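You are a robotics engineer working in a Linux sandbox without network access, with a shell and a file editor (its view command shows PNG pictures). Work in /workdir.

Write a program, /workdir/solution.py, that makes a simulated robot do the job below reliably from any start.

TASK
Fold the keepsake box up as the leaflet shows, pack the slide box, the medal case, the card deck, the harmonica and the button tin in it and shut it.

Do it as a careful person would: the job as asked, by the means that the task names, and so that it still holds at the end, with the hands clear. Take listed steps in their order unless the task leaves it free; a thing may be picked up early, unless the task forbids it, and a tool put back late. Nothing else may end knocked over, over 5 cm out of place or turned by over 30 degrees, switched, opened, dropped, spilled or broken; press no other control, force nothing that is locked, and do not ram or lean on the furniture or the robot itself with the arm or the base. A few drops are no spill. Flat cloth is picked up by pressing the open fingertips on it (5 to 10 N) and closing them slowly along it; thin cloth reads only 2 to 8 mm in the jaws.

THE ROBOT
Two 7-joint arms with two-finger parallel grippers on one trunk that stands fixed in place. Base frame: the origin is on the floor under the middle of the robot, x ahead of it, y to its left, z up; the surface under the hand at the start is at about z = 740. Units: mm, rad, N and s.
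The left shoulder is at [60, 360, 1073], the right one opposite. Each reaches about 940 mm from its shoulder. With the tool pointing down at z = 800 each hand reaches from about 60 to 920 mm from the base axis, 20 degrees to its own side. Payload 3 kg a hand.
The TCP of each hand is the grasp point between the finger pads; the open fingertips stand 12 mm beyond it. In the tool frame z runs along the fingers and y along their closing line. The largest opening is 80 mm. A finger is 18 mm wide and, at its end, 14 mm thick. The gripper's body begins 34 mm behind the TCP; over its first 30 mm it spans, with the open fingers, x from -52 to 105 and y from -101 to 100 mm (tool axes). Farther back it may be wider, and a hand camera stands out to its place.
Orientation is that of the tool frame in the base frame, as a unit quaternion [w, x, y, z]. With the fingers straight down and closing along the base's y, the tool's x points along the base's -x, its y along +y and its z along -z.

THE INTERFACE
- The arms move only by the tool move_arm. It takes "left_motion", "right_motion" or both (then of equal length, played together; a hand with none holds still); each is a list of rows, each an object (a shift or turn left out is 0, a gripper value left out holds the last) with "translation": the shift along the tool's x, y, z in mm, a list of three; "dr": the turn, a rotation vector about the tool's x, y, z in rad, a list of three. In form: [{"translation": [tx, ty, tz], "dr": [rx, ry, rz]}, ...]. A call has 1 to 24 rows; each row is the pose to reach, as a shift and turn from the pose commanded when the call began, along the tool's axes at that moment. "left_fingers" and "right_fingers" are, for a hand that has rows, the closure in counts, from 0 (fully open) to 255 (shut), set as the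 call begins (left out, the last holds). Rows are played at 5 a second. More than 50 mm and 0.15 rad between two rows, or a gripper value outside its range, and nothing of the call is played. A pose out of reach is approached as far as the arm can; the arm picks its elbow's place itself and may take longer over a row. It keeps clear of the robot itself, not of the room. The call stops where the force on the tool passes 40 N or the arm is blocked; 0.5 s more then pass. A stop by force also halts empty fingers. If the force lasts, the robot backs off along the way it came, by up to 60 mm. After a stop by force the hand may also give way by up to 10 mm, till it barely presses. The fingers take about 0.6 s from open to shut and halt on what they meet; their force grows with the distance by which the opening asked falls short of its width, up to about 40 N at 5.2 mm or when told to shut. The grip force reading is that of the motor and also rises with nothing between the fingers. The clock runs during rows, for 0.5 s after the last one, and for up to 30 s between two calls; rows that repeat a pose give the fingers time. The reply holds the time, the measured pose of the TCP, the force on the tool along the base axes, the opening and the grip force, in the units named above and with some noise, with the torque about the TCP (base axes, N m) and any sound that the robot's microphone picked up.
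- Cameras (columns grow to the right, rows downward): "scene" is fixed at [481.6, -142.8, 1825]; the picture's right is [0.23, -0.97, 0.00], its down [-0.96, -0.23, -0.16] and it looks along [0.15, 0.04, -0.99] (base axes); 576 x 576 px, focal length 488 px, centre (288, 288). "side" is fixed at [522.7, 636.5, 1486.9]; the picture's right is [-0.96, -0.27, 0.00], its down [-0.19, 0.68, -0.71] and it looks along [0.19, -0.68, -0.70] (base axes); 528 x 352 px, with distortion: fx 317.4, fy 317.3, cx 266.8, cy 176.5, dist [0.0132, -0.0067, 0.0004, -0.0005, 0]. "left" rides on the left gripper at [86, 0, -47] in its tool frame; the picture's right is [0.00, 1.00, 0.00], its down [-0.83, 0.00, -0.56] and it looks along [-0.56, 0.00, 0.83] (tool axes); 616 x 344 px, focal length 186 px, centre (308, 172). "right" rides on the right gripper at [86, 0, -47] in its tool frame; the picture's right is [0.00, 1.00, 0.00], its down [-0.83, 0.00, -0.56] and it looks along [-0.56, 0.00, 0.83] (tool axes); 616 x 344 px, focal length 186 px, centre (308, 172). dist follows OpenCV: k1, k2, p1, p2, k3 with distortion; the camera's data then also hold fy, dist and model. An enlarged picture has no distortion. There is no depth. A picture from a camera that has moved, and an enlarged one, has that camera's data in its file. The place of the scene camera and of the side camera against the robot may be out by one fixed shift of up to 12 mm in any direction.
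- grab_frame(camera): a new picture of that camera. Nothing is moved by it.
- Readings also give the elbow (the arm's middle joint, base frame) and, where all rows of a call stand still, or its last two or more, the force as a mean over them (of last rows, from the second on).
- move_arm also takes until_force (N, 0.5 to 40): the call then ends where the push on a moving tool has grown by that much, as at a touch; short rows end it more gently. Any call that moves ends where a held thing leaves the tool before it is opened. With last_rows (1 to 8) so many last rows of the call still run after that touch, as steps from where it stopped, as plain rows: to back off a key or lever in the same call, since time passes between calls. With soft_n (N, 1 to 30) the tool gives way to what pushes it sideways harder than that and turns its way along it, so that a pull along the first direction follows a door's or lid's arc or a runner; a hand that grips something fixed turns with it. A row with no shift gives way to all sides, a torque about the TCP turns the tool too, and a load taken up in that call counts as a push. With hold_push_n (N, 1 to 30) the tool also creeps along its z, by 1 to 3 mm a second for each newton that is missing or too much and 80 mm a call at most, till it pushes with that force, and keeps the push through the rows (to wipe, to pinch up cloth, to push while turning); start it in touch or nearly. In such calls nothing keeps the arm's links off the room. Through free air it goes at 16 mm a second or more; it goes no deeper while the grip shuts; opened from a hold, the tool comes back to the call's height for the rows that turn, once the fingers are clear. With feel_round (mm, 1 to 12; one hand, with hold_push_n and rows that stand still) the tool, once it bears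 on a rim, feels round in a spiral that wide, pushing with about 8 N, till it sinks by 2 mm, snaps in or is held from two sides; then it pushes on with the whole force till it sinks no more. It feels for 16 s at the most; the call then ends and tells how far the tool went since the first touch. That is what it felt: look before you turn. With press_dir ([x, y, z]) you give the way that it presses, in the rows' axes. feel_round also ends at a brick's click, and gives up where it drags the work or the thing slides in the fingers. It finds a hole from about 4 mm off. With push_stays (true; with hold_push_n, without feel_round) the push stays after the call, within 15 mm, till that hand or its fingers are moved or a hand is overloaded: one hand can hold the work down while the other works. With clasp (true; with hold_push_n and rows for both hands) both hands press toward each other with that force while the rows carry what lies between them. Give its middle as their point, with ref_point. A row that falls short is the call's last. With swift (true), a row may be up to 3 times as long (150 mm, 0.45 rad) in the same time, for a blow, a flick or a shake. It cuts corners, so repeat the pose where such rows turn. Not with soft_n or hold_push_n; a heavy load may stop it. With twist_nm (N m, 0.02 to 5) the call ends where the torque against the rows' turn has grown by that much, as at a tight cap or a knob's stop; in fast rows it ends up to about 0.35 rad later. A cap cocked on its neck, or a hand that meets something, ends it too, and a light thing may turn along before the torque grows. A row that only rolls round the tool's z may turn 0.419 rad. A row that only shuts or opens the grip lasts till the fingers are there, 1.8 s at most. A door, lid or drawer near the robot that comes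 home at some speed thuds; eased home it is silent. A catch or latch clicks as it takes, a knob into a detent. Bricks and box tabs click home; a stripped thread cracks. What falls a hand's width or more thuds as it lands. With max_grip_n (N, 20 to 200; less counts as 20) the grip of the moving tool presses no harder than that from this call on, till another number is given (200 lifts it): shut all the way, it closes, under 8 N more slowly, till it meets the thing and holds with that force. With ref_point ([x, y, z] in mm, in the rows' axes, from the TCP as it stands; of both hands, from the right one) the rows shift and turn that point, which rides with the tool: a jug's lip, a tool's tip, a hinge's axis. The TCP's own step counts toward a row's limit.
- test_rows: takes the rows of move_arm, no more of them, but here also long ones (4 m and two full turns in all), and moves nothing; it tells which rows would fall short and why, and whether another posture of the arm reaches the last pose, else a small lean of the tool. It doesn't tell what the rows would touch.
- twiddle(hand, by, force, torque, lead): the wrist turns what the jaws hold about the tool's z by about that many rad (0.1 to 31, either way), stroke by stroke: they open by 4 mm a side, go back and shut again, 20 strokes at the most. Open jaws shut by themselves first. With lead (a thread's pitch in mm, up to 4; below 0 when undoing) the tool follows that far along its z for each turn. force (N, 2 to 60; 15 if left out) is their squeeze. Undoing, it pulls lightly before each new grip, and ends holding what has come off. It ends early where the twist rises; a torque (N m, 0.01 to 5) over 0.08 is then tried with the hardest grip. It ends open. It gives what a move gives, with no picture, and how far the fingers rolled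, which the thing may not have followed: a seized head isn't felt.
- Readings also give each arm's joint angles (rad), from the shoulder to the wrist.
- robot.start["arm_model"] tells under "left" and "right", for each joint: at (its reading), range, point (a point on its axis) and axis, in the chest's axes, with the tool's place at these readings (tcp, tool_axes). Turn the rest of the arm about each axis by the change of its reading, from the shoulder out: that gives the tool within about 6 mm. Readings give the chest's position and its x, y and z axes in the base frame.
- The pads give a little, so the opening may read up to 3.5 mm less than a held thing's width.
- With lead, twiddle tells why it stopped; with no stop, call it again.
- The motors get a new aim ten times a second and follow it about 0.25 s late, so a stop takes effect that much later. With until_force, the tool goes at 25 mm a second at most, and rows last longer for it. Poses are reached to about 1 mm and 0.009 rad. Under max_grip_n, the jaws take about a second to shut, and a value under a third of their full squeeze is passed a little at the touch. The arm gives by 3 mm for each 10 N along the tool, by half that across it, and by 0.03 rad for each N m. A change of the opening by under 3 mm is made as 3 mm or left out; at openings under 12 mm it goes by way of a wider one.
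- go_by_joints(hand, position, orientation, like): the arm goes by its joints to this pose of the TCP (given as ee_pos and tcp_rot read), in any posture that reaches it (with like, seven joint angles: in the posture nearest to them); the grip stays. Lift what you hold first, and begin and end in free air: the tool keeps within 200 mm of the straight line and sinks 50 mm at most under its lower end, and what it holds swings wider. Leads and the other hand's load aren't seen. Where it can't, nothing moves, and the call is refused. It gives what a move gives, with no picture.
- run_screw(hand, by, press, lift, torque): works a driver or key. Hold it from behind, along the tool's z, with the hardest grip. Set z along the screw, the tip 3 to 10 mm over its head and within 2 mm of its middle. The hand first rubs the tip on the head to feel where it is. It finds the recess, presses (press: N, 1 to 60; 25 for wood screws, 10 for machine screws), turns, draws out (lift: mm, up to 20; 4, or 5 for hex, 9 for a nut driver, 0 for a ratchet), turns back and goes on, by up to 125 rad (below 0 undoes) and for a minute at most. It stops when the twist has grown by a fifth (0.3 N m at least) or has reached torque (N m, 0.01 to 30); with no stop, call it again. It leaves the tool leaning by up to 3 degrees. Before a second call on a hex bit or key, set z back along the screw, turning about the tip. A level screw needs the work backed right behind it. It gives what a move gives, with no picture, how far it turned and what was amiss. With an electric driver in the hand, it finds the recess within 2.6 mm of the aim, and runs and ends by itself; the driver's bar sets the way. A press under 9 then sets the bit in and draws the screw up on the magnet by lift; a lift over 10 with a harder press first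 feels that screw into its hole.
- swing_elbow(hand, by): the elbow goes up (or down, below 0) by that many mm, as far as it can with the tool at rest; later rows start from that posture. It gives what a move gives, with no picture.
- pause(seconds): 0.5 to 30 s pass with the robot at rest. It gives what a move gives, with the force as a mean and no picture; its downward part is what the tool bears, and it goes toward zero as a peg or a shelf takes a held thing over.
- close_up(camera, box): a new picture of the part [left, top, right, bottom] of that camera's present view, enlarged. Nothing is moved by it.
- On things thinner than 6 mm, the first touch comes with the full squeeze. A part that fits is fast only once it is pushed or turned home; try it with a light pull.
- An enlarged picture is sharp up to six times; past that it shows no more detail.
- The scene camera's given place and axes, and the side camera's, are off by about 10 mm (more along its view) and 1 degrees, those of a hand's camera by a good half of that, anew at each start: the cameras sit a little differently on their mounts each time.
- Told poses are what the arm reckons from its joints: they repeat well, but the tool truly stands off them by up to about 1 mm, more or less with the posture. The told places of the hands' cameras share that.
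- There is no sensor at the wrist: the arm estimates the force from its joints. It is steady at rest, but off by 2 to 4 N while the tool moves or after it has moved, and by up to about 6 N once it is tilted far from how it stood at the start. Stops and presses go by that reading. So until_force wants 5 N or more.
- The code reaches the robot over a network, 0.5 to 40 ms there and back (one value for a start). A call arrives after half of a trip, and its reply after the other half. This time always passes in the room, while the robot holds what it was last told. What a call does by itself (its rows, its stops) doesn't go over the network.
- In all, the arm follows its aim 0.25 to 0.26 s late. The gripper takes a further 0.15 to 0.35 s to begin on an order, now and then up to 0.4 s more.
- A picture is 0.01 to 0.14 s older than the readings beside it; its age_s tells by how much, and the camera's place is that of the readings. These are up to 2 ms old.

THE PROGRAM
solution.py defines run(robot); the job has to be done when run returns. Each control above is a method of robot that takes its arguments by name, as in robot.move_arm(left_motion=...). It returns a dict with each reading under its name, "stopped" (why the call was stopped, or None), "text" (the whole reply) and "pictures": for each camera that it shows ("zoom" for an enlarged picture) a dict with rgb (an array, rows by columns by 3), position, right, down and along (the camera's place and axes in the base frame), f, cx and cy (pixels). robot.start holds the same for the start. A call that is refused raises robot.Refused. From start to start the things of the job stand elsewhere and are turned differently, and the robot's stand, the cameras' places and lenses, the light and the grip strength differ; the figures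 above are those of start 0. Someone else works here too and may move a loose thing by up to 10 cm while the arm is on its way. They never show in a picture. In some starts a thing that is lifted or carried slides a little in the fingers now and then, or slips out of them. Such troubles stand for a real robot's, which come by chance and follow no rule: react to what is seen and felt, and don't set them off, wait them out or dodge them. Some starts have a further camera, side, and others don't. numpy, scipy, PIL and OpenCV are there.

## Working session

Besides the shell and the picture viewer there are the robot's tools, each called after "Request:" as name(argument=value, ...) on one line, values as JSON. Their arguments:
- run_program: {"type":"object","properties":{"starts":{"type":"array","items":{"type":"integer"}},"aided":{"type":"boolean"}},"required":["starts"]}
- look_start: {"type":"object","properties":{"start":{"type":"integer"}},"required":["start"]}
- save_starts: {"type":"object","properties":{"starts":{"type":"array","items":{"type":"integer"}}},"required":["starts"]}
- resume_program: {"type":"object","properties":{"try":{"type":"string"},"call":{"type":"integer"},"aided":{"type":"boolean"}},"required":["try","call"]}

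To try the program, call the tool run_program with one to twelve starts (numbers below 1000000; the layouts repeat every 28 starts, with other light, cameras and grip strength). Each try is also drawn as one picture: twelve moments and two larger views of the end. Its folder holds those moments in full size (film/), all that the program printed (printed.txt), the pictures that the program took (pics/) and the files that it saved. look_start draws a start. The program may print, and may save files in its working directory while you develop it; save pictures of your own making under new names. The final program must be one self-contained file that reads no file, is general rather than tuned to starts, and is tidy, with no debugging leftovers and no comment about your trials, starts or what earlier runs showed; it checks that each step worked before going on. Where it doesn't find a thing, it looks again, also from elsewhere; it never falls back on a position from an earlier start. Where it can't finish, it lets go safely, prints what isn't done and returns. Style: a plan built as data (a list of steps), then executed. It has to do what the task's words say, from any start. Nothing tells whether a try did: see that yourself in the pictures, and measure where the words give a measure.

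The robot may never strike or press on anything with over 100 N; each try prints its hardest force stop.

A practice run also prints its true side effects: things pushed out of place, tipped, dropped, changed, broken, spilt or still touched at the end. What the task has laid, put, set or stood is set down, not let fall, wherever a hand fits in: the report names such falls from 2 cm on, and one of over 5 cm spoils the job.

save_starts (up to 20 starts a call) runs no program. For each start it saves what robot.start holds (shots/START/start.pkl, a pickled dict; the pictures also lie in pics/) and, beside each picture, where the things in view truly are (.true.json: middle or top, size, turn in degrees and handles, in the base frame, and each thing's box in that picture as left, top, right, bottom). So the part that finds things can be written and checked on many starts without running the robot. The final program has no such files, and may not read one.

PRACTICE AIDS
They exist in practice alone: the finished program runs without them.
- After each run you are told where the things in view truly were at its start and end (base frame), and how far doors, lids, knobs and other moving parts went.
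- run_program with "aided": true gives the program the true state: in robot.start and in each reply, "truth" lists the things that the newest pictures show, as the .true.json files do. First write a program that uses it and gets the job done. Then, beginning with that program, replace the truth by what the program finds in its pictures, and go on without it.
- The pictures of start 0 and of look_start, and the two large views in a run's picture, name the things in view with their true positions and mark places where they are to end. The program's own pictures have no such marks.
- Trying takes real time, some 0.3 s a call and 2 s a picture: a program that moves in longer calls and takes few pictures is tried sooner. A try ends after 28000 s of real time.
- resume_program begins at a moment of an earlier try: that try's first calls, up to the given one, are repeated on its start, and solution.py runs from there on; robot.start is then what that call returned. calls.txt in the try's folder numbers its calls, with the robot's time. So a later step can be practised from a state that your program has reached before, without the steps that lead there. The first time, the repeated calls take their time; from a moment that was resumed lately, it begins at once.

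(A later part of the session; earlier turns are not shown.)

```bash
cd /workdir; cat dev/fold.py; cat dev/e31.py
```

```text
class Fail(Exception): pass
def rel(b,h,poses,gap=None,**kw):
    a={h+'_motion':b.rows(h,poses)}
    if gap is not None: a[h+'_fingers']=int(round(255*(1-min(80,max(0,gap))/80)))
    r=b.call('move_arm',**a,**kw); b.cmd[h]=poses[-1]
    if r['stopped']: b.cmd[h]=b.pose(h); print('stop',r['stopped'][:60]); raise Fail()
    return r
def rot2(h): h=np.radians(h); return np.array([[np.cos(h),-np.sin(h)],[np.sin(h),np.cos(h)]])
def hook_step(a,L,D,hmax):
    """gap and tilt that hold the flap at angle a"""
    e=np.array([np.cos(np.radians(a)),np.sin(np.radians(a))]); n=np.array([e[1],-e[0]])
    o=np.array([D,-1.5])+1.5*n
    q=o+(L-6)*e
    w=np.sqrt(q@q-17.5**2); h=np.degrees(np.arctan2(q[1],q[0])-np.arctan2(17.5,w))
    if h>hmax or a>90:
        h=hmax; M=rot2(h); s=17.5 if a<90+h else 0
        w=(o@n-s*(M[:,1]@n))/(M[:,0]@n)
    return float(np.clip(w-13.5,0,80)),h+1.0
PARTS={'left side':((-101.6,0),(-1,0),51.4),'right side':((101.6,0),(1,0),51.4),
 'left lid wing':((-97,240),(-1,0),43),'right lid wing':((97,240),(1,0),43),'lid flap':((0,360.5),(0,1),42.5),'inner wall':((0,-161),(0,-1),51)}
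class Fold:
    def __init__(s,b,h,name,cam):
        s.b=b;s.h=h;s.name=name;s.o,s.ud,s.L=PARTS[name]; s.cam=cam; s.locate()
    def locate(s):
        B=Box(s.b); H=Hinge(B,s.o,s.ud,1)
        s.H=H if H.R0[:,0]@s.cam>0 else Hinge(B,s.o,s.ud,-1)
    def a(s): return s.b.truth['keepsake box '+s.name]['now']+(s.b.truth['keepsake box wall top']['now'] if s.name=='inner wall' else 0)
    def rep(s,tag):
        b=s.b;t=b.truth['keepsake box']
        print(f'#{b.n} {tag} a={s.a():.0f} F',np.round(b.force(s.h)).astype(int),f'g{b.gap(s.h):.1f}/{b.last[s.h+"_finger_force"]:.0f}',[int(v) for v in t['centre'][:2]],int(t['yaw']))
    def chk(s,r):
        if r['stopped']: s.rep('STOP');raise Fail()
    def seat(s,D,g,t,P):
        b,h,H=s.b,s.h,s.H
        b.move({h:[H.pose(D,g,t,14),H.pose(D,g,t,4)]},{h:g}); s.chk(hp(b,h,[b.cmd[h]]*6,n=P))
    def step(s,D,g,t,P,**kw):
        b,h=s.b,s.h
        s.chk(b.move({h:[s.H.pose(D,g,t,4)]},{h:g},astep=0.025,hold_push_n=P,press_dir=vd(b,h),**kw))
    def off(s):
        b,h=s.b,s.h
        g=b.gap(h); t=s.t; p,R=b.cmd[h]; q=p+R@s.H.corner(g)
        t2=t*0.7; R2=s.H.R(t2); g2=min(80,g+10)
        b.rise(h,q-R2@s.H.corner(g2)-p+[0,0,19],gap=g2,R=R2);s.rep('free');s.locate()
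    def u(s): return s.b.force(s.h)@s.H.u
    def P(s): return s.b.force(s.h)[2]
    def T(s): return np.array(s.b.last[s.h+'_wrist_torque'])@s.H.ax
    def gf(s): return s.b.last[s.h+'_finger_force']
    def tl(s): return np.degrees(np.arcsin(s.b.pose(s.h)[1][:,2]@s.H.u))
    def turn(s,t,n,gap=None,du=0,up=0,hold=0,**kw):
        b,h,H=s.b,s.h,s.H
        p,R=b.cmd[h]; c=H.corner(b.gap(h)); t0=s.t; s.t=t
        rows=[(p+R@c-H.u*du*x+[0,0,up*x]-H.R(t0+(t-t0)*x)@c,H.R(t0+(t-t0)*x)) for x in np.arange(1,n+1)/n]
        return rel(b,h,rows+rows[-1:]*hold,gap,**kw)
    def note(s,tag,full=False):
        s.log.append(f'{tag}:a{s.a():.0f} g{s.b.gap(s.h):.1f}/{s.gf():.0f} u{s.u():.0f} z{s.P():.0f}'+(f' T{s.T():.1f} {s.tl():.1f} c{s.t:.1f}' if full else ''))
    def fix(s,P,U): return dict(du=float(np.clip(0.2*(U-s.u()),-1,2)),up=float(max(-1.5,0.25*(s.P()-P))))
    def lift(s,P=28):
        b,h,H=s.b,s.h,s.H; a0=s.a(); flat=a0<2.5
        e=s.L*np.cos(np.radians(a0))+0.5; D=min(93.5-e-5,50)
        w=D-13.5+e; s.t=-1.6; s.log=[]
        try:
            s.seat(D,min(80,w+5),s.t,6)
            s.turn(s.t,2,gap=w-2,du=1,hold=2)
            s.turn(s.t,3,up=0.27*(s.P()-P+2),hold=1)
            du=3-s.u(); dT=-0.2-s.T()
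            s.turn(s.t+np.clip(-1.7*dT-0.085*du,-1.5,1.5),3,hold=1,**s.fix(P,3))
            g=b.gap(h)-8/b.k
            s.turn(s.t,4,gap=g); s.note('s')
            s.turn(0.5,3,**s.fix(P+2,6))
            s.turn(2.5,3,**s.fix(P+1,7));s.note('t')
            g=b.gap(h)-(20 if flat else 15)/b.k
            s.turn(s.t,4,gap=g); s.note('s')
            for t in (((8,12,16,19,22) if s.name=='inner wall' else (8,11,14)) if flat else (8,13,18,22,26,30)):
                if s.gf()<(13 if flat else 9 if t<20 else 10): g-=3
                s.turn(t,max(2,int((t-s.t)/1.5+1)),gap=g,**s.fix(P-(0 if flat else 3),7 if flat else 4)); s.note(t)
                if s.gf()<1.5 and t<18: break
            b.call('pause',seconds=2 if flat else 4)
            s.turn(s.t,3,gap=max(b.gap(h),g+3))
        except Fail: s.note('STOP')
        print(s.name,' |'.join(s.log))
        b.rise(h,[0,0,10]); b.rise(h,[0,0,15],gap=80); s.locate(); print('  rest',s.a(),b.truth['keepsake box']['centre'])
    def lift2(s,amax=125,P=25,F=8):
        b,h,H=s.b,s.h,s.H; a0=s.a(); L=s.L
        e=L*np.cos(np.radians(a0))+0.5; D=min(93.5-e-5,50)
        w=D-13.5+e; s.t=-1.6; s.log=[]
        try:
            s.seat(D,min(80,w+5),s.t,6)
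            s.turn(s.t,2,gap=w-2,du=1,hold=2)
            s.turn(s.t,3,up=0.27*(s.P()-P+2),hold=1)
            g=b.gap(h)-12/b.k
            s.turn(1,4,gap=g,**s.fix(P,4)); s.note('s')
            hs=min(L*np.sin(np.radians(a0)),17); D=b.gap(h)+13.5-e
            def width(t):
                t=np.radians(t); c=hs+D*np.sin(t); return D*np.cos(t)+np.sqrt(max(L*L-c*c,0))
            for t in (7,12,16,20,23,26,28,30):
                want=b.gap(h)+width(t)-width(s.t)-F/b.k
                if want<g-0.7: g=min(want,g-3)
                s.turn(t,max(2,int((t-s.t)/1.5+1)),gap=g,**s.fix(P,3)); s.note(t)
            s.log.append(f'D{D:.1f}')
            gend,_=hook_step(amax,L,D,25); g0=g; n=int(np.ceil((g0-gend)/7))
            for k in range(1,n+1):
                if s.gf()>14: break
                g=g0+(gend-g0)*k/n; s.turn(30-5*max(0,2*k/n-1),3,gap=g,**s.fix(P-5,0)); s.note('c')
            b.call('pause',seconds=4); s.note('w')
            s.turn(s.t,3,gap=b.gap(h)+8,up=0.25*(s.P()-8)); s.note('o')
            s.turn(s.t,3,gap=b.gap(h)+15); s.note('o')
        except Fail: s.note('STOP')
        print(s.name,' |'.join(s.log))
        b.rise(h,[0,0,10]); b.rise(h,[0,0,25],gap=80); s.locate(); print('  rest',s.a(),b.truth['keepsake box']['centre'])
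    def hook(s,D,amax,hmax,dwell=5,P=15):
        b,h,H=s.b,s.h,s.H; a0=s.a()
        g,t=hook_step(a0,s.L,D,hmax); t=max(t-3,-1)
        log=[]
        try:
            s.seat(D,min(80,g+10),t,10)
            n=int(np.ceil((amax-a0)/10))
            for a in a0+(amax-a0)*np.arange(1,n+1)/n:
                g,t=hook_step(a,s.L,D,hmax); s.step(D,g,t,P); log.append(f'{a:.0f}:{s.a():.0f}/{s.gf():.0f}')
            b.call('pause',seconds=dwell)
            for k in (0.85,0.7,0.55):
                g,t2=hook_step(amax*k,s.L,D,hmax); s.step(D,min(80,g+3),t,P)
        except Fail: log.append('STOP')
        print('  hook',' '.join(log))
        b.rise(h,[0,0,14]);b.rise(h,[0,0,40],gap=80);s.locate(); print('  rest',s.a(),b.truth['keepsake box']['centre'])
    def fold(s,target):
        b,h=s.b,s.h
        for k in range(8):
            a=s.a()
            if a>target-3: return
            b.move({h:[s.H.pose(42,80,0,70)]},{h:80})
            if s.L*np.sin(np.radians(a))<19.5: s.lift()
            elif a<60: s.hook(41 if s.L>50 else 44,125,30,dwell=3)
            else: s.hook(s.L+8,target/0.587,22)

def hold(b,h,B,x,y,cam,P=25,lean=0,gap=0):
    R=B.R@rv([1,0,0],lean)@rz(cam-180)@DOWN
    p=tcp(B.P(x,y,3),R)
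    b.move({h:[(p+[0,0,110],R)]},{h:gap}); b.move({h:[(p+[0,0,12],R),(p+[0,0,2],R)]})
    hp(b,h,[b.cmd[h]]*8,n=P,push_stays=True)
def ear(b,h,B,sx,sy,emax,cam=180,r=42,zt=20,lean=20):
    side='keepsake box '+('left' if sx<0 else 'right'); name=side+(' front' if sy<0 else ' back')+' ear'
    R=B.R@rv([1,0,0],-sy*lean)@rz(cam-180)@DOWN
    k=np.sign((B.R.T@R[:,1])[1])*-sy; corner=np.array([0,k*13.5,11.7])
    def pose(e,out=0):
        e=np.radians(e); d=np.array([np.sin(e),-np.cos(e)]); n=np.array([np.cos(e),np.sin(e)])
        c=(r if e>0 else 30)*d-(1.5+out)*n-np.array([8.75*np.clip(n[0]*5,-1,1),0])
        if e<0: c[0]=57*d[0]-1.5-8.75-out
        return B.P(sx*(101.6-c[0]),sy*(103.2-c[1]),zt)-R@corner,R
    e0=-46; p,_=pose(e0,6)
    b.move({h:[(p+[0,0,70],R)]},{h:0}); b.call('grab_frame',camera=h); b.go(h,p); log=[]
    A=lambda:f"{b.A(name):.0f}/{b.A(side+' side'):.0f}:{np.linalg.norm(b.force(h)):.0f}"
    for es in ((e0/2,1),(10,20),(30,45),(60,75,90),(105,120,135),(emax,)):
        b.move({h:[pose(e) for e in es]},step=8); log.append(A())
    b.call('pause',seconds=4)
    b.move({h:[pose(e) for e in (130,110,90,75)]},step=8)
    b.rise(h,[0,0,60]); print(name[13:],' '.join(log),'rest',A(),b.truth['keepsake box']['centre'],b.truth['keepsake box']['yaw'])

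def fr(b):
    T=b.truth; f=b.A
    return f"{f('front wall'):.0f}/{f('wall top'):.0f}+{f('inner wall'):.0f}"
def front1(b,h,B,lam=32):
    R=B.R@rv([1,0,0],lam)@rz(-90)@DOWN; c=np.array([8.75,0,11.7])
    def pose(r,a): a=np.radians(a); return B.P(0,-106.5-r*np.cos(a),1.5+r*np.sin(a))-R@c,R
    p,_=pose(110,5.2)
    b.move({h:[(p+[0,0,100],R)]},{h:0}); b.go(h,p+[0,0,15]); b.call('grab_frame',camera=h); b.go(h,p); log=[]
    for w in ((90,6.5),(76,8.5),(67,13),(65,22),(65,35),(65,50),(65,62),(65,74),(65,84)):
        b.move({h:[pose(*w)]},step=6); log.append(f'{w[1]}:{fr(b)} F{b.force(h)[1]:.0f},{b.force(h)[2]:.0f}')
    b.call('pause',seconds=4)
    b.move({h:[pose(65,70),pose(65,50),pose(68,35),pose(85,35)]},step=8)
    print(log,'rest',fr(b),b.truth['keepsake box']['centre'])
def roll_pose(B,th,phi,r,lam,gmax=52,back=1.5,g=None):
    e=lambda a:np.array([-np.cos(np.radians(a)),np.sin(np.radians(a))])
    ab=th+phi; C=np.array([0,1.5])+51.1*e(th)+6.5*e(th+phi*(0.15+0.35*phi/180))+r*e(ab)+1.5*e(ab-90)
    if ab<180-lam: C=C+13.5*e(ab)-13.5*e(180-lam)
    if g is None: g=min(gmax,(C[0]+back)/np.cos(np.radians(lam))) if phi>70 else gmax
    R=B.R@rv([1,0,0],lam)@DOWN
    return (B.P(0,-106.5+C[0],C[1])-R@np.array([0,g/2,11.7]),R),g
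def front2(b,h,B):
    (p,R),g=roll_pose(B,25,45,30,32)
    b.move({h:[(p+[0,-20,50],R)]},{h:g}); b.call('grab_frame',camera='left'); b.go(h,p); b.call('grab_frame',camera=h)
    T=b.truth; f=b.A
    for w in ((50,45,30,32),(70,46,30,32),(86,48,30,32),(88,62,28.5,32),(89,76,28,32),(89,90,28,32),(89,105,28,24),(89,120,28,16),(90,135,29,9),(90,143,30,6),(90,150,31,3),(90,156,32,0),(90,162,32,0),(90,168,33,0),(90,174,33,0),(90,180,33,0)):
        q,g=roll_pose(B,*w)
        b.strict=False
        for k in range(4):
            r=b.move({h:[q]},{h:g},step=5,astep=0.06)
            if 'held thing' not in (r['stopped'] or ''): break
        print(w[:2],fr(b),np.round(b.force(h)).astype(int),f'g{b.gap(h)}/{b.last[h+"_finger_force"]:.0f}',T['keepsake box']['centre'][1:],f"s{f('left side'):.0f},{f('right side'):.0f} e{f('left front ear'):.0f},{f('right front ear'):.0f}",[k+str(b.last[k]) for k in b.last if k not in b.r.start and 'allow' not in k and 'still' not in k])
        if r['stopped']: return
    q,g=roll_pose(B,90,180,33,0,g=9.5); b.move({h:[q]*5},{h:0});print(fr(b),b.gap(h),[k+str(b.last[k]) for k in b.last if k not in b.r.start and 'allow' not in k and 'still' not in k])
def over(b,h,B,name,amax,cam,r=43,Fmax=25):
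    """push a standing flap over with shut fingers"""
    o,ud,L=PARTS[name]; H=Hinge(B,o,ud,1)
    if H.R0[:,0]@cam<0: H=Hinge(B,o,ud,-1)
    R=H.R0; A=lambda:b.truth['keepsake box '+name]['now']; log=[]
    def pose(a,out=0):
        a=np.radians(a); q=r*np.array([np.cos(a),np.sin(a)])+(1.5+out)*np.array([np.sin(a),-np.cos(a)])
        return tcp(H.o+H.u*(q[0]+13.5)+[0,0,1.5+q[1]],R),R
    p,_=pose(A(),10)
    b.move({h:[(p+[0,0,70],R)]},{h:0}); b.call('grab_frame',camera=h); b.go(h,p)
    b.move({h:[pose(a) for a in (90,105,120,132)]},step=8)
    a=132
    while a<amax+25 and A()<amax and b.force(h)[2]<Fmax:
        a+=5; b.move({h:[pose(a)]*2}); log.append(f'{a}:{A():.0f} {b.force(h)@H.u:.0f},{b.force(h)[2]:.0f}')
    b.call('pause',seconds=5); m=A()
    b.move({h:[pose(x) for x in np.arange(a-10,70,-12)]},step=8)
    b.rise(h,[0,0,60]); print(name,log,m,'rest',A(),ang(b))
def front1b(b,h,B,psi0,r=30):
    e=lambda a:np.array([0,-np.cos(np.radians(a)),np.sin(np.radians(a))])
    def pose(th,psi,up=0): return B.P(*(np.array([0,-106.5,1.5])+57.6*e(th)+(r+up)*e(psi))),B.R@rv([1,0,0],90-psi)@DOWN
    p,R=pose(0,psi0,45)
    b.move({h:[(p+[0,0,40],R),(p,R)]},{h:50}); b.call('grab_frame',camera=h); b.move({h:[pose(0,psi0)]})
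    b.move({h:[pose(0,psi0)]*5},{h:0}); log=[f'g{b.gap(h)} {fr(b)}']
    for th in (10,25,45,65,80,88):
        b.move({h:[pose(th,psi0+(102-psi0)*th/88)]},step=4); log.append(f'{th}:{fr(b)} F{b.force(h)[1]:.0f},{b.force(h)[2]:.0f}')
    b.call('pause',seconds=4)
    b.move({h:[pose(th,psi0+(102-psi0)*th/88) for th in (75,62)]},step=5)
    b.move({h:[b.cmd[h]]*4},{h:40}); b.rise(h,[0,0,50])
    print(log,'rest',fr(b),b.truth['keepsake box']['centre'])
def E2(a): a=np.radians(a); return np.array([np.cos(a),np.sin(a)])
class Climb(Fold):
    def put(s,t,gp,gap=None,n=None,hold=0,dq=0):
        b,h,H=s.b,s.h,s.H; n=n or max(2,int(abs(t-s.t)/1.5+1)); rows=[]
        for x in np.arange(1,n+1)/n:
            R=H.R(s.t+(t-s.t)*x); rows.append((s.q+dq*x-R@H.corner(s.gp+(gp-s.gp)*x),R))
        s.t,s.gp,s.q=t,gp,s.q+dq
        rel(b,h,rows+rows[-1:]*hold,gap)
        if gap is not None: s.g=gap
        f=s.F(); s.log.append(f"{t:.0f}:a{s.a():.0f} g{b.gap(h):.1f}/{s.N():.0f}"+(f" {f@H.u:.0f},{f@H.ax:.0f},{f[2]:.0f} x{b.truth['keepsake box']['centre'][0]%100:.0f}" if s.verbose else ''))
    def F(s): return s.b.force(s.h)-s.F0
    def trim(s,P,U,lim=2.5):
        e=s.F()-U*s.H.u-[0,0,P]; d=e*[0.13,0.13,0.3]
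        sh=SH[s.h]-s.q; sh[2]=0; d=d-0.22*d[2]*sh/np.linalg.norm(sh)
        return d*min(1,lim/np.linalg.norm(d))
    def land(s,D,g,t=-1.6):
        b,h,H=s.b,s.h,s.H
        b.move({h:[H.pose(D,g,t,20),H.pose(D,g,t,8)]},{h:g}); s.F0=b.force(h)
        s.t,s.gp,s.g=t,g,g; s.q=H.o-H.u*D+[0,0,8]; s.log=[]
        s.put(t,g,dq=np.array([0,0,-5.5]))
        for k in range(5):
            if s.F()[2]>3.5: break
            s.put(t,g,dq=np.array([0,0,-1.5]))
    verbose=False; tail=99
    def N(s):
        e=E2(s.t); f=s.F(); return s.b.k*(s.b.gap(s.h)-s.g)+(f@s.H.u*e[0]+f[2]*e[1])/2
    def leave(s):
        b,h=s.b,s.h
        print(s.name,' |'.join(s.log[-s.tail:]))
        b.cmd[h]=b.pose(h); b.rise(h,[0,0,10]); b.rise(h,[0,0,35],gap=80); s.locate(); print('  rest',s.a(),b.truth['keepsake box']['centre'])
    def squeeze(s,N,**kw):
        b,h=s.b,s.h; g=b.gap(h); more=(N-s.N())/b.k+g-s.g
        s.put(s.t,g-0.4,gap=g-max(3.1,more),hold=1,**kw)
    def climb(s,tmax=30,P=27,U=2):
        b,h,H,L=s.b,s.h,s.H,s.L; a0=s.a(); flat=a0<2.5; k=b.k*0.85
        e=L*E2(a0)[0]+1.5*E2(a0)[1]; D=min(93.5-e-5,50); g0=D+e-13.5; c=L*E2(a0)[1]
        try:
            s.land(D,min(80,g0+5))
            s.put(s.t,g0,gap=g0-2.5,n=2,hold=2)
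            for i in range(4):
                if s.F()[2]>P-4: break
                s.put(s.t,b.gap(h),dq=s.trim(P,U,4))
            s.log=s.log[-1:]
            s.squeeze(10,dq=s.trim(P,U)); stuck=False
            s.put(2,b.gap(h),dq=s.trim(P,U))
            D=b.gap(h)+13.5-e; c=np.clip(c-3,-1,16)
            w=lambda t:D*E2(t)[0]+np.sqrt(max(L*L-(c+1.5+D*E2(t)[1])**2,0))
            lo=lambda t:np.interp(t,[6,14,24],[16,13,8] if c<7 else [12,10,6])
            for t in (5,8,11,14,17,20,22.5,25,27.5,30):
                dw=w(s.t)-w(t)
                for i in range(3):
                    if s.N()>lo(t)+k*dw-2: break
                    s.squeeze(lo(t)+k*dw,dq=s.trim(P,U))
                    if s.N()>3.5 or c<9: break
                if s.N()<2.5 and c<9 or b.gap(h)<36: break
                s.put(t,b.gap(h)-dw,dq=s.trim(P,U),n=3)
                if s.N()<2.5 and c<9: break
            if s.N()>=2.5 or c>=9: b.call('pause',seconds=4)
            s.put(s.t,b.gap(h),gap=b.gap(h)+6,n=3,dq=s.trim(P-8,0))
        except Fail: s.log.append('STOP')
        s.leave()
    def sweep(s,amax,D,hmax,P=16):
        b,h,H,L=s.b,s.h,s.H,s.L; a0=s.a()
        g,t=hook_step(a0,L,D,hmax); t=max(t-4,-1)
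        try:
            s.land(D,min(80,g+10),t); s.put(t,s.gp,dq=s.trim(P,0,4)); s.log=[]
            n=int(np.ceil((amax-a0)/12))
            for a in a0+(amax-a0)*np.arange(1,n+1)/n:
                g,t=hook_step(a,L,D,hmax); s.put(t,g,gap=g+(P*E2(t)[1]/2-4)/b.k,n=3,dq=s.trim(P,1)); s.log[-1]=f'({a:.0f})'+s.log[-1]
            b.call('pause',seconds=4)
            for k in (0.85,0.7,0.55):
                g,_=hook_step(amax*k,L,D,hmax); s.put(t,g+3,gap=g+5,n=3,dq=s.trim(P-5,0))
        except Fail: s.log.append('STOP')
        s.leave()
    def fold(s,target):
        b,h,L=s.b,s.h,s.L
        for k in range(8):
            a=s.a()
            if a>target-3: return
            b.move({h:[s.H.pose(45,80,0,70)]},{h:80})
            if L*E2(a)[1]<20.5: s.climb()
            elif L*E2(a)[0]>32: s.sweep(120,min(50,86-L*E2(a)[0]),30)
            else: s.sweep(target/0.587,L+10,22)

def lidpt(B,th,phi,r,off=0):
    q=np.array([106.5,1.5])+51.1*E2(th)+r*E2(th+phi)+off*E2(th+phi+90); return B.P(0,q[0],q[1])
def lid_state(b): return f"{b.A('back wall'):.0f}+{b.A('lid'):.0f} f{b.A('lid flap'):.0f} w{b.A('left lid wing'):.0f},{b.A('right lid wing'):.0f}"
def grip_front(b,h,B):
    R=B.R@rv([1,0,0],25)@rz(-90)@DOWN; p=B.P(-101.6,-50,46)
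    b.move({h:[(p+[0,0,90],R)]},{h:30}); b.move({h:[(p,R)]}); b.move({h:[(p,R)]*6},{h:0},max_grip_n=20); print('front gap',b.gap(h))
def raise_lid(b,h,B,top=56):
    def pose(th,up=0): return lidpt(B,th,0,203-3,30+up),B.R@rv([1,0,0],th*1.12+4)@DOWN
    b.move({h:[pose(0,70)]},{h:40}); b.move({h:[pose(0)]}); b.move({h:[pose(0)]*6},{h:0},max_grip_n=20); log=[b.gap(h)]
    b.call('grab_frame',camera='side')
    for th in (10,25,40,top):
        b.move({h:[pose(x) for x in np.linspace(th-15 if th>10 else 0,th,4)[1:]]},step=12); log.append(f'{th}:{lid_state(b)} F{b.force(h)}')
    b.call('pause',seconds=4)
    b.move({h:[pose(x) for x in np.linspace(top,18,6)[1:]]},step=12); b.move({h:[pose(18)]*4},{h:60}); b.move({h:[pose(18,55)]}); print(log,lid_state(b))
def push_lid(b,h,B,th0):
    def pose(th,phi,r,lam,off=0):
        R=B.R@rv([1,0,0],-lam)@rz(90)@DOWN; k=np.sign((B.R.T@R[:,0])[1])
        return lidpt(B,th,phi,r,-1.5-off)-R@np.array([-k*8.75,0,11.7]),R
    p,R=pose(th0,0,179,45,16)
    b.move({h:[(p+B.R@[0,60,150],R),(p+B.R@[0,60,10],R)]},{h:0}); b.move({h:[(p,R)]}); b.call('grab_frame',camera='side')
    def leg(ws,step=15):
        b.move({h:[pose(*w) for w in ws]},step=step); print(ws[-1],lid_state(b),b.force(h),b.force('right'),b.last.get('heard',''))
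    leg([(th,0,179,45,max(0,(45-th)/3)) for th in np.linspace(th0,50,6)])
    leg([(th,0,179,45-(th-50)*0.5) for th in (60,70,80,90)])
    leg([(90,phi,179,25) for phi in (6,12)])
    return pose,leg
LAY=[('medal case',43,42,90,44),('harmonica',-35,69,0,27),('slide box',38,-39,90,54),('card deck',-39,-35,0,56),('button tin',-41,24,90,50)]
def wrap(a,m=180): return (a+m/2)%m-m/2
def nearer(b,h,name):
    t=b.truth[name]; c=np.array(t['centre']); d=(c-SH[h])*[1,1,0]; r=np.linalg.norm(d); d/=r
    if r<780: return
    tau=np.clip((r-770)/3.3,8,35); az=np.degrees(np.arctan2(d[1],d[0])); R=rz(az)@rv([0,1,0],-tau)@DOWN
    top=np.array([c[0],c[1],740+t['size'][2]]); p=top-R@np.array([8.75,0,11.7])
    b.move({h:[(p+[0,0,100]-30*d,R)]},{h:0}); b.move({h:[(p+[0,0,15],R),(p+[0,0,2],R)]}); hp(b,h,[b.cmd[h]]*8,n=10)
    p=b.pose(h)[0]-[0,0,3]; print('press',b.force(h)); b.cmd[h]=b.pose(h)
    b.move({h:[(p-d*(r-760),R)]},step=8); print('drag',b.force(h)); b.rise(h,[0,0,90]); b.call('grab_frame',camera=h); print(b.truth[name]['centre'])
def pack(b,lay=LAY):
    for name,x,y,az,w in lay:
        b.call('grab_frame',camera='scene'); B=Box(b); t=b.truth[name]; c=np.array(t['centre']); h='left' if c[1]>B.c[1] else 'right'
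        nearer(b,h,name); t=b.truth[name]; c=np.array(t['centre'])
        yaw=0 if name=='button tin' else wrap(t['yaw']); R=rz(yaw)@DOWN; p=np.array([c[0],c[1],740+9+11.7])
        b.move({h:[(p+[0,0,110],R)]},{h:80}); b.call('grab_frame',camera=h); b.move({h:[(p+[0,0,20],R),(p,R)]})
        b.move({h:[(p,R)]*6},{h:0},max_grip_n=20); g=b.gap(h); f0=b.force(h)
        b.move({h:[(p+[0,0,15],R),(p+[0,0,70],R)]}); b.call('pause',seconds=0.6); f1=b.force(h)
        a=B.yaw+az; a=a-180 if (az==90 and h=='right') else a
        if az==90: a=B.yaw+(90 if h=='right' else -90)
        R=rz(a)@DOWN; q=B.P(x,y,12+11.7)
        b.move({h:[(q+[0,0,67],R)]}); b.call('grab_frame',camera=h); b.move({h:[(q+[0,0,12],R),(q+[0,0,3],R)]},step=20); f2=b.force(h); b.move({h:[(q-[0,0,0.5],R)]}); f3=b.force(h)
        b.move({h:[b.cmd[h]]*4},{h:g+6.5}); b.move({h:[(q+[0,0,20],R),(q+[0,0,110],R)]},step=25); b.call('grab_frame',camera=h)
        t=b.truth[name]; print(name,g,f0,f1,f2,f3,B.loc(t['centre']),t['yaw'])
        b.go(h,[520,400 if h=='left' else -420,930],DOWN)
def tuck(b,h,B,y,z,lam=60):
    R=B.R@rv([1,0,0],lam)@rz(90)@DOWN; k=np.sign(R[2,0])
    return B.P(0,y,z)-R@np.array([k*8.75,0,11.7]),R
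def straddle(B,phi,f,a=45,b=20,g=None,out=0,lam=None,x=35):
    e=E2(88+phi); n=E2(phi-2); C=np.array([106.5,1.5])+51.1*E2(88)+203*e
    PA=C-a*e+1.5*n; PB=C+b*E2(88+phi+f)+1.5*E2(phi+f-2); d=PA-PB; gap=np.linalg.norm(d)
    if lam is None: lam=np.degrees(np.arctan2(d[1],d[0]))
    g=g or gap; R=B.R@rv([1,0,0],lam)@DOWN
    return (B.P(x,*(PA+out*n))-R@np.array([0,g/2,11.7]),R),g
def back_pose(B,y,z,lam,x=-65):
    R=B.R@rv([1,0,0],-lam)@rz(-90)@DOWN; return B.P(x,y,z)-R@np.array([-8.75,0,11.7]),R
def short(b): return ang(b).replace('lid ','').replace('wall','')[:84]
def drag_tray(b,h,B,x,y,yaw=0):
    R=B.O(0); o=np.array([0,-103.2,50.]); p=B.P(*o)
    b.move({h:[(p+[0,0,70],R)]},{h:34}); b.go(h,p); b.move({h:[(p,R)]*6},{h:0},max_grip_n=20); print('wall',b.gap(h))
    q=np.array([x,y,740])+rz(yaw)@o; b.move({h:[(q,rz(yaw)@DOWN)]},step=12); b.move({h:[b.cmd[h]]*4},{h:34}); b.rise(h,[0,0,90])
def shut_lid(b,B,th0,f0):
    h,k='right','left'
    def say(t): print(t,np.round(b.force(h)).astype(int),np.round(b.force(k)).astype(int),short(b))
    def fl(th,phi,lam,tilt,up=0):
        q=np.array([106.5,1.5])+51.1*E2(th)+203.5*E2(th+phi)+(30+up)*E2(90+lam)
        return B.P(-30,*q),B.R@rv([1,0,0],lam)@rv([0,1,0],-tilt)@DOWN
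    l0=th0+f0-90+15
    b.go(k,[450,520,950],B.O(-60),gap=0)
    b.move({h:[fl(th0,0,l0,15,70)]},{h:50}); b.call('grab_frame',camera='side'); b.move({h:[fl(th0,0,l0,15)]}); b.move({h:[b.cmd[h]]*6},{h:0},max_grip_n=20); say(b.gap(h))
    for a in (30,50,70,88):
        b.move({h:[fl(t,10*min(1,t/25),l0+(50-l0)*(t-th0)/(88-th0),15) for t in np.linspace(max(th0,a-20),a,5)[1:]]},step=12); say(a)
    b.move({k:[back_pose(B,220,130,55)]}); b.move({k:[back_pose(B,120,112,55),back_pose(B,102.5,112,55)]},step=12); say('backed')
    b.move({h:[b.cmd[h]]*4},{h:60}); say('let go'); b.move({h:[fl(88,10,50,15,55)]},{h:80}); say('CALL %d'%b.n)
    S=lambda phi,**kw:straddle(B,phi,105,g=80,**kw)[0]
    p,R=S(1,a=18,lam=-8); b.move({h:[(p+[0,0,70],R)]}); b.call('grab_frame',camera='side'); b.move({h:[(p,R)]},step=12); say('astride')
    b.move({h:[S(x,a=18+(x-1)*.2,lam=-8) for x in (8,16,24,32)]},step=12); say(32)
    b.move({k:[back_pose(B,122,112,55),back_pose(B,122,40,35,30),back_pose(B,109.3,40,35,30)]},step=12); say('CALL %d'%b.n)
    b.move({h:[S(x,a=24+(x-32)*.5,lam=-8+(x-32)*.5) for x in (40,48,56,62,68)]},step=12); b.call('grab_frame',camera='side'); say(68)
    for phi,f,g in ((70,105,62),(70,105,None),(75,105,None),(79,104,None),(82,102,None),(83.5,100,None)):
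        q,g=straddle(B,phi,f,g=g); b.move({h:[q]*2},{h:g},step=10,astep=0.06); say((phi,round(g)))
    q,g=straddle(B,83.5,100,g=g+8); b.move({h:[q]*3},{h:g}); say('open'); b.rise(h,[0,0,45]); say('CALL %d'%b.n)
    R=B.O(0); b.move({h:[(B.P(0,-70,130),R)]},{h:0})
    for z in (80,70,64,59,56,54,52.5,51):
        b.move({h:[(B.P(0,-70,z+11.7),R)]},step=6); say(z)
        if b.force(h)[2]>12: break
    b.call('pause',seconds=4); b.rise(h,[0,-100,150]); say('up'); b.rise(k,[0,60,0]); b.rise(k,[0,100,150]); b.call('grab_frame',camera='side'); say('clear'); b.call('pause',seconds=20); b.call('grab_frame',camera='scene'); say('end')
def run(robot):
    b=Bot(robot); h,k='right','left'
    def say(t): print(t,np.round(b.force(h)).astype(int),np.round(b.force(k)).astype(int),short(b))
    b.call('grab_frame',camera='side'); B=Box(b)
    S=lambda phi,**kw:straddle(B,phi,105,g=80,**kw)[0]
    b.move({h:[S(x,a=25,lam=-10) for x in (40,48,56,62,68,73)]},step=12); b.call('grab_frame',camera='side'); say(73)
    for phi,f in ((73,15),(73,35),(73,55),(73,75),(73,92),(74,108),(78,106),(81,104),(83,101)):
        q,g=straddle(B,phi,f,b=22); b.move({h:[q]*2},{h:g},step=10,astep=0.06); say((phi,f,round(g)))
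    q,g=straddle(B,83,101,b=22,g=g+8); b.move({h:[q]*3},{h:g}); say('open'); b.rise(h,[0,0,45]); say('CALL %d'%b.n); b.call('grab_frame',camera='side')
    R=B.O(0); b.move({h:[(B.P(0,-60,140),R)]},{h:0})
    for z in (80,70,64,59,56,54,52.5,51):
        b.move({h:[(B.P(0,-60,z+11.7),R)]},step=6); say(z)
        if b.force(h)[2]>12: break
    b.call('pause',seconds=4); b.rise(h,[0,0,150]); say('up'); b.rise(k,[0,60,0]); b.rise(k,[0,100,150]); b.call('grab_frame',camera='side'); say('clear'); b.call('pause',seconds=20); b.call('grab_frame',camera='scene'); say('end')
```

```bash
cd /workdir; for i in 12 13 14 15 16 17 18 19 20 21 22; do echo "=== e$i"; cat dev/e$i.py; done
```

```text
=== e12
def run(robot):
    b=Bot(robot); B=Box(b)
    b.move({'left':[([480,420,950],DOWN)],'right':[([500,-420,950],DOWN)]},{'left':80,'right':80})
    for h,x,y,cam in (('right',-90,-150,-90),('right',0,-150,-90),('left',-90,150,90),('left',-70,330,90)):
        R=B.R@rz(cam-180)@DOWN@rv([0,1,0],34)
        p=B.P(x,y,150)-R@np.array([86,0,-47])
        if h=='left' and y==150: b.go('right',[500,-420,950],DOWN)
        b.go(h,p,R); b.call('close_up',camera=h,box=[188,60,428,250])
=== e13
def run(robot):
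    b=Bot(robot); b.k=2.5; h='right'
    b.rise(h,[0,0,60]); b.go(h,[550,-330,930],DOWN); b.call('grab_frame',camera='scene'); B=Box(b)
    hold(b,'left',B,0,240,90)
    for n in ('right side','left side'): over(b,h,B,n,158,[0,-1,0])
    snap(b,'side')
=== e14
def run(robot):
    b=Bot(robot); b.k=2.5; h='right'
    b.rise(h,[0,0,60]); b.go(h,[550,-330,930],DOWN); b.call('grab_frame',camera='scene')
    F=Fold(b,h,'inner wall',[-1,0,0])
    b.move({h:[F.H.pose(38,80,0,110)]},{h:80}); b.call('grab_frame',camera=h);F.locate()
    for k in range(4):
        if F.a()>17: break
        b.move({h:[F.H.pose(42,80,0,70)]},{h:80}); F.lift()
    b.rise(h,[0,0,80]); b.rise('left',[0,0,110]); B=Box(b)
    hold(b,'right',B,0,-135,180)
    b.call('grab_frame',camera='left')
    for sx in (1,-1): ear(b,'left',B,sx,1,157,90)
    b.go('left',B.P(0,260,160)); b.rise('right',[0,0,110]); b.call('grab_frame',camera='scene'); B=Box(b)
    hold(b,'left',B,0,220,90)
    b.call('grab_frame',camera='right')
    for sx in (1,-1): ear(b,'right',B,sx,-1,135,-90)
    b.go('right',B.P(0,-300,160)); b.rise('left',[0,0,110]); b.call('grab_frame',camera='scene'); B=Box(b); print('CALL',b.n)
    hold(b,'left',B,0,85,90,P=28)
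    front1(b,'right',B); print('CALL',b.n)
    b.rise(h,[0,-40,70])
    front2(b,h,B); snap(b,'right')
=== e15
def run(robot):
    b=Bot(robot); b.k=2.5; h='right'
    b.call('grab_frame',camera='left'); B=Box(b)
    for sx in (1,-1): ear(b,'left',B,sx,1,152)
    b.go('left',B.P(0,260,160)); b.rise('right',[0,0,110]); b.call('grab_frame',camera='scene'); B=Box(b)
    hold(b,'left',B,0,220,90)
    b.call('grab_frame',camera='right')
    for sx in (1,-1): ear(b,'right',B,sx,-1,145)
    b.go('right',B.P(0,-300,160)); b.rise('left',[0,0,110]); b.call('grab_frame',camera='scene'); B=Box(b); print('CALL',b.n)
    hold(b,'left',B,0,85,90,P=28)
    front1(b,'right',B); print('CALL',b.n)
    b.rise(h,[0,-40,70])
    front2(b,h,B); snap(b,'right')
=== e16
def run(robot):
    b=Bot(robot); b.k=2.5; h='right'
    b.call('grab_frame',camera='scene'); B=Box(b)
    F=Fold(b,h,'inner wall',[-1,0,0])
    b.move({h:[F.H.pose(38,80,0,110)]},{h:80}); b.call('grab_frame',camera=h);F.locate()
    F.lift2(); print(fr(b))
    b.rise(h,[0,-100,60]); B=Box(b)
    hold(b,'left',B,0,85,90,P=28)
    front1(b,'right',B); print('CALL',b.n)
    b.rise(h,[0,-40,70])
    front2(b,h,B); snap(b,'right')
=== e17
def run(robot):
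    b=Bot(robot); b.k=2.5; h='right'
    b.call('grab_frame',camera='scene'); B=Box(b); print(fr(b))
    b.rise(h,[0,-60,10])
    front2(b,h,B); snap(b,'right')
    b.move({h:[b.cmd[h]]*4},{h:30});print(fr(b))
=== e18
def extra(b): return [k+':'+str(b.last[k]) for k in b.last if k not in b.r.start and 'allow' not in k and 'still' not in k and 'mean' not in k]
def run(robot):
    b=Bot(robot); b.k=2.5; h='right'; b.strict=False
    b.call('grab_frame',camera=h)
    def pr(t): print(t,round(b.pose(h)[0][2]-752,1),fr(b),b.force(h),b.force('left')[:2],b.gap(h),b.last[h+'_finger_force'],extra(b))
    p,R=b.cmd[h]; b.move({h:[(p+[0,1,0],R)]*4},{h:13.5}); pr('open')
    p,R=b.cmd[h]; b.go(h,p-[0,0,7]); pr('down')
    for k in range(5):
        p,R=b.cmd[h]; b.go(h,p+[-1,1.2,-4.3]); pr('down')
        if b.force(h)[2]>24: break
    b.call('pause',seconds=3)
    pr('wait')
    for g in (0,):
        p,R=b.cmd[h]; b.move({h:[(p-[0,3,-2],R)]*5},{h:g}); pr('shut')
    for k in range(5):
        p,R=b.cmd[h]; b.go(h,p+[-0.5,0,-2.5]); pr('down')
        if b.force(h)[2]>28: break
    p,R=b.cmd[h]; b.move({h:[(p+[0,0,0.3*b.force(h)[2]],R)]*4},{h:40});pr('open'); b.rise(h,[0,0,90]); snap(b,'right')
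=== e19
def extra(b): return [k+':'+str(b.last[k]) for k in b.last if k not in b.r.start and 'allow' not in k and 'still' not in k and 'mean' not in k]
def run(robot):
    b=Bot(robot); b.k=2.5; h='right'; b.strict=False
    b.call('grab_frame',camera=h)
    def pr(t): print(t,round(b.pose(h)[0][2]-752,1),fr(b),b.force(h),b.force('left')[:2],b.gap(h),b.last[h+'_finger_force'],extra(b))
    pr('start'); B=Box(b); R=B.R@DOWN
    b.move({h:[(tcp(B.P(0,-103,30),R),R),(tcp(B.P(0,-103,11),R),R)]},{h:30});pr('at')
    for k in range(10):
        p,R=b.cmd[h]; b.go(h,p+[-0.5,0.3,-2.5]); pr('down')
        if b.force(h)[2]>29: break
    b.call('pause',seconds=3);pr('wait')
    b.rise(h,[0,0,90]); snap(b,'right')
=== e20
def run(robot):
    b=Bot(robot); b.k=2.5; h='left'
    b.go('right',[550,-330,950]); b.rise(h,[0,0,110]); b.call('grab_frame',camera='scene')
    for name,cam,am in (('lid flap',[-1,0,0],165),('right lid wing',[0,1,0],160),('left lid wing',[0,1,0],160)):
      F=Fold(b,h,name,cam)
      b.move({h:[F.H.pose(45,80,0,110)]},{h:80}); b.call('grab_frame',camera=h);F.locate()
      for k in range(4):
        b.move({h:[F.H.pose(45,80,0,70)]},{h:80})
        if F.a()<3: F.lift()
        elif F.a()<60: F.lift2(am)
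      b.rise(h,[0,0,60],gap=80)
    b.go(h,[500,420,950]); snap(b,'scene');snap(b,'side')
=== e21
def run(robot):
    b=Bot(robot); b.k=2.5; h='left'
    b.rise(h,[0,0,110]); b.go('left',[560,400,920]); b.call('grab_frame',camera='scene'); B=Box(b)
    b.go('right',B.P(0,0,170))
    hold(b,'right',B,0,187,-90,P=23)
    for name in ('right lid wing','left lid wing'):
        S=Sweep(b,h,B,name,325,[0,1,0]); S.arrive(); S.first(); S.second(160)
    b.go(h,[560,450,950]); b.rise('right',[0,0,80]); b.call('grab_frame',camera='scene'); B=Box(b)
    hold(b,'right',B,-65,205,180,P=23)
    S=Sweep(b,h,B,'lid flap',65,[1,0,0]); S.arrive(); S.first(); S.second(165)
    b.go(h,[500,420,950]); b.rise('right',[0,0,110]); b.go('right',[500,-300,950]); snap(b,'scene');snap(b,'side')
=== e22
def run(robot):
    b=Bot(robot); b.k=2.5; h='left'
    b.go('right',[550,-330,950]); b.rise(h,[0,0,110]); b.call('grab_frame',camera='scene')
    for name,cam,am in (('right lid wing',[0,1,0],94),('left lid wing',[0,1,0],94),('lid flap',[-1,0,0],98)):
      F=Climb(b,h,name,cam)
      b.move({h:[F.H.pose(45,80,0,110)]},{h:80}); b.call('grab_frame',camera=h);F.locate()
      F.fold(am)
      b.rise(h,[0,0,60],gap=80)
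    b.go(h,[500,420,950]); snap(b,'scene')
```

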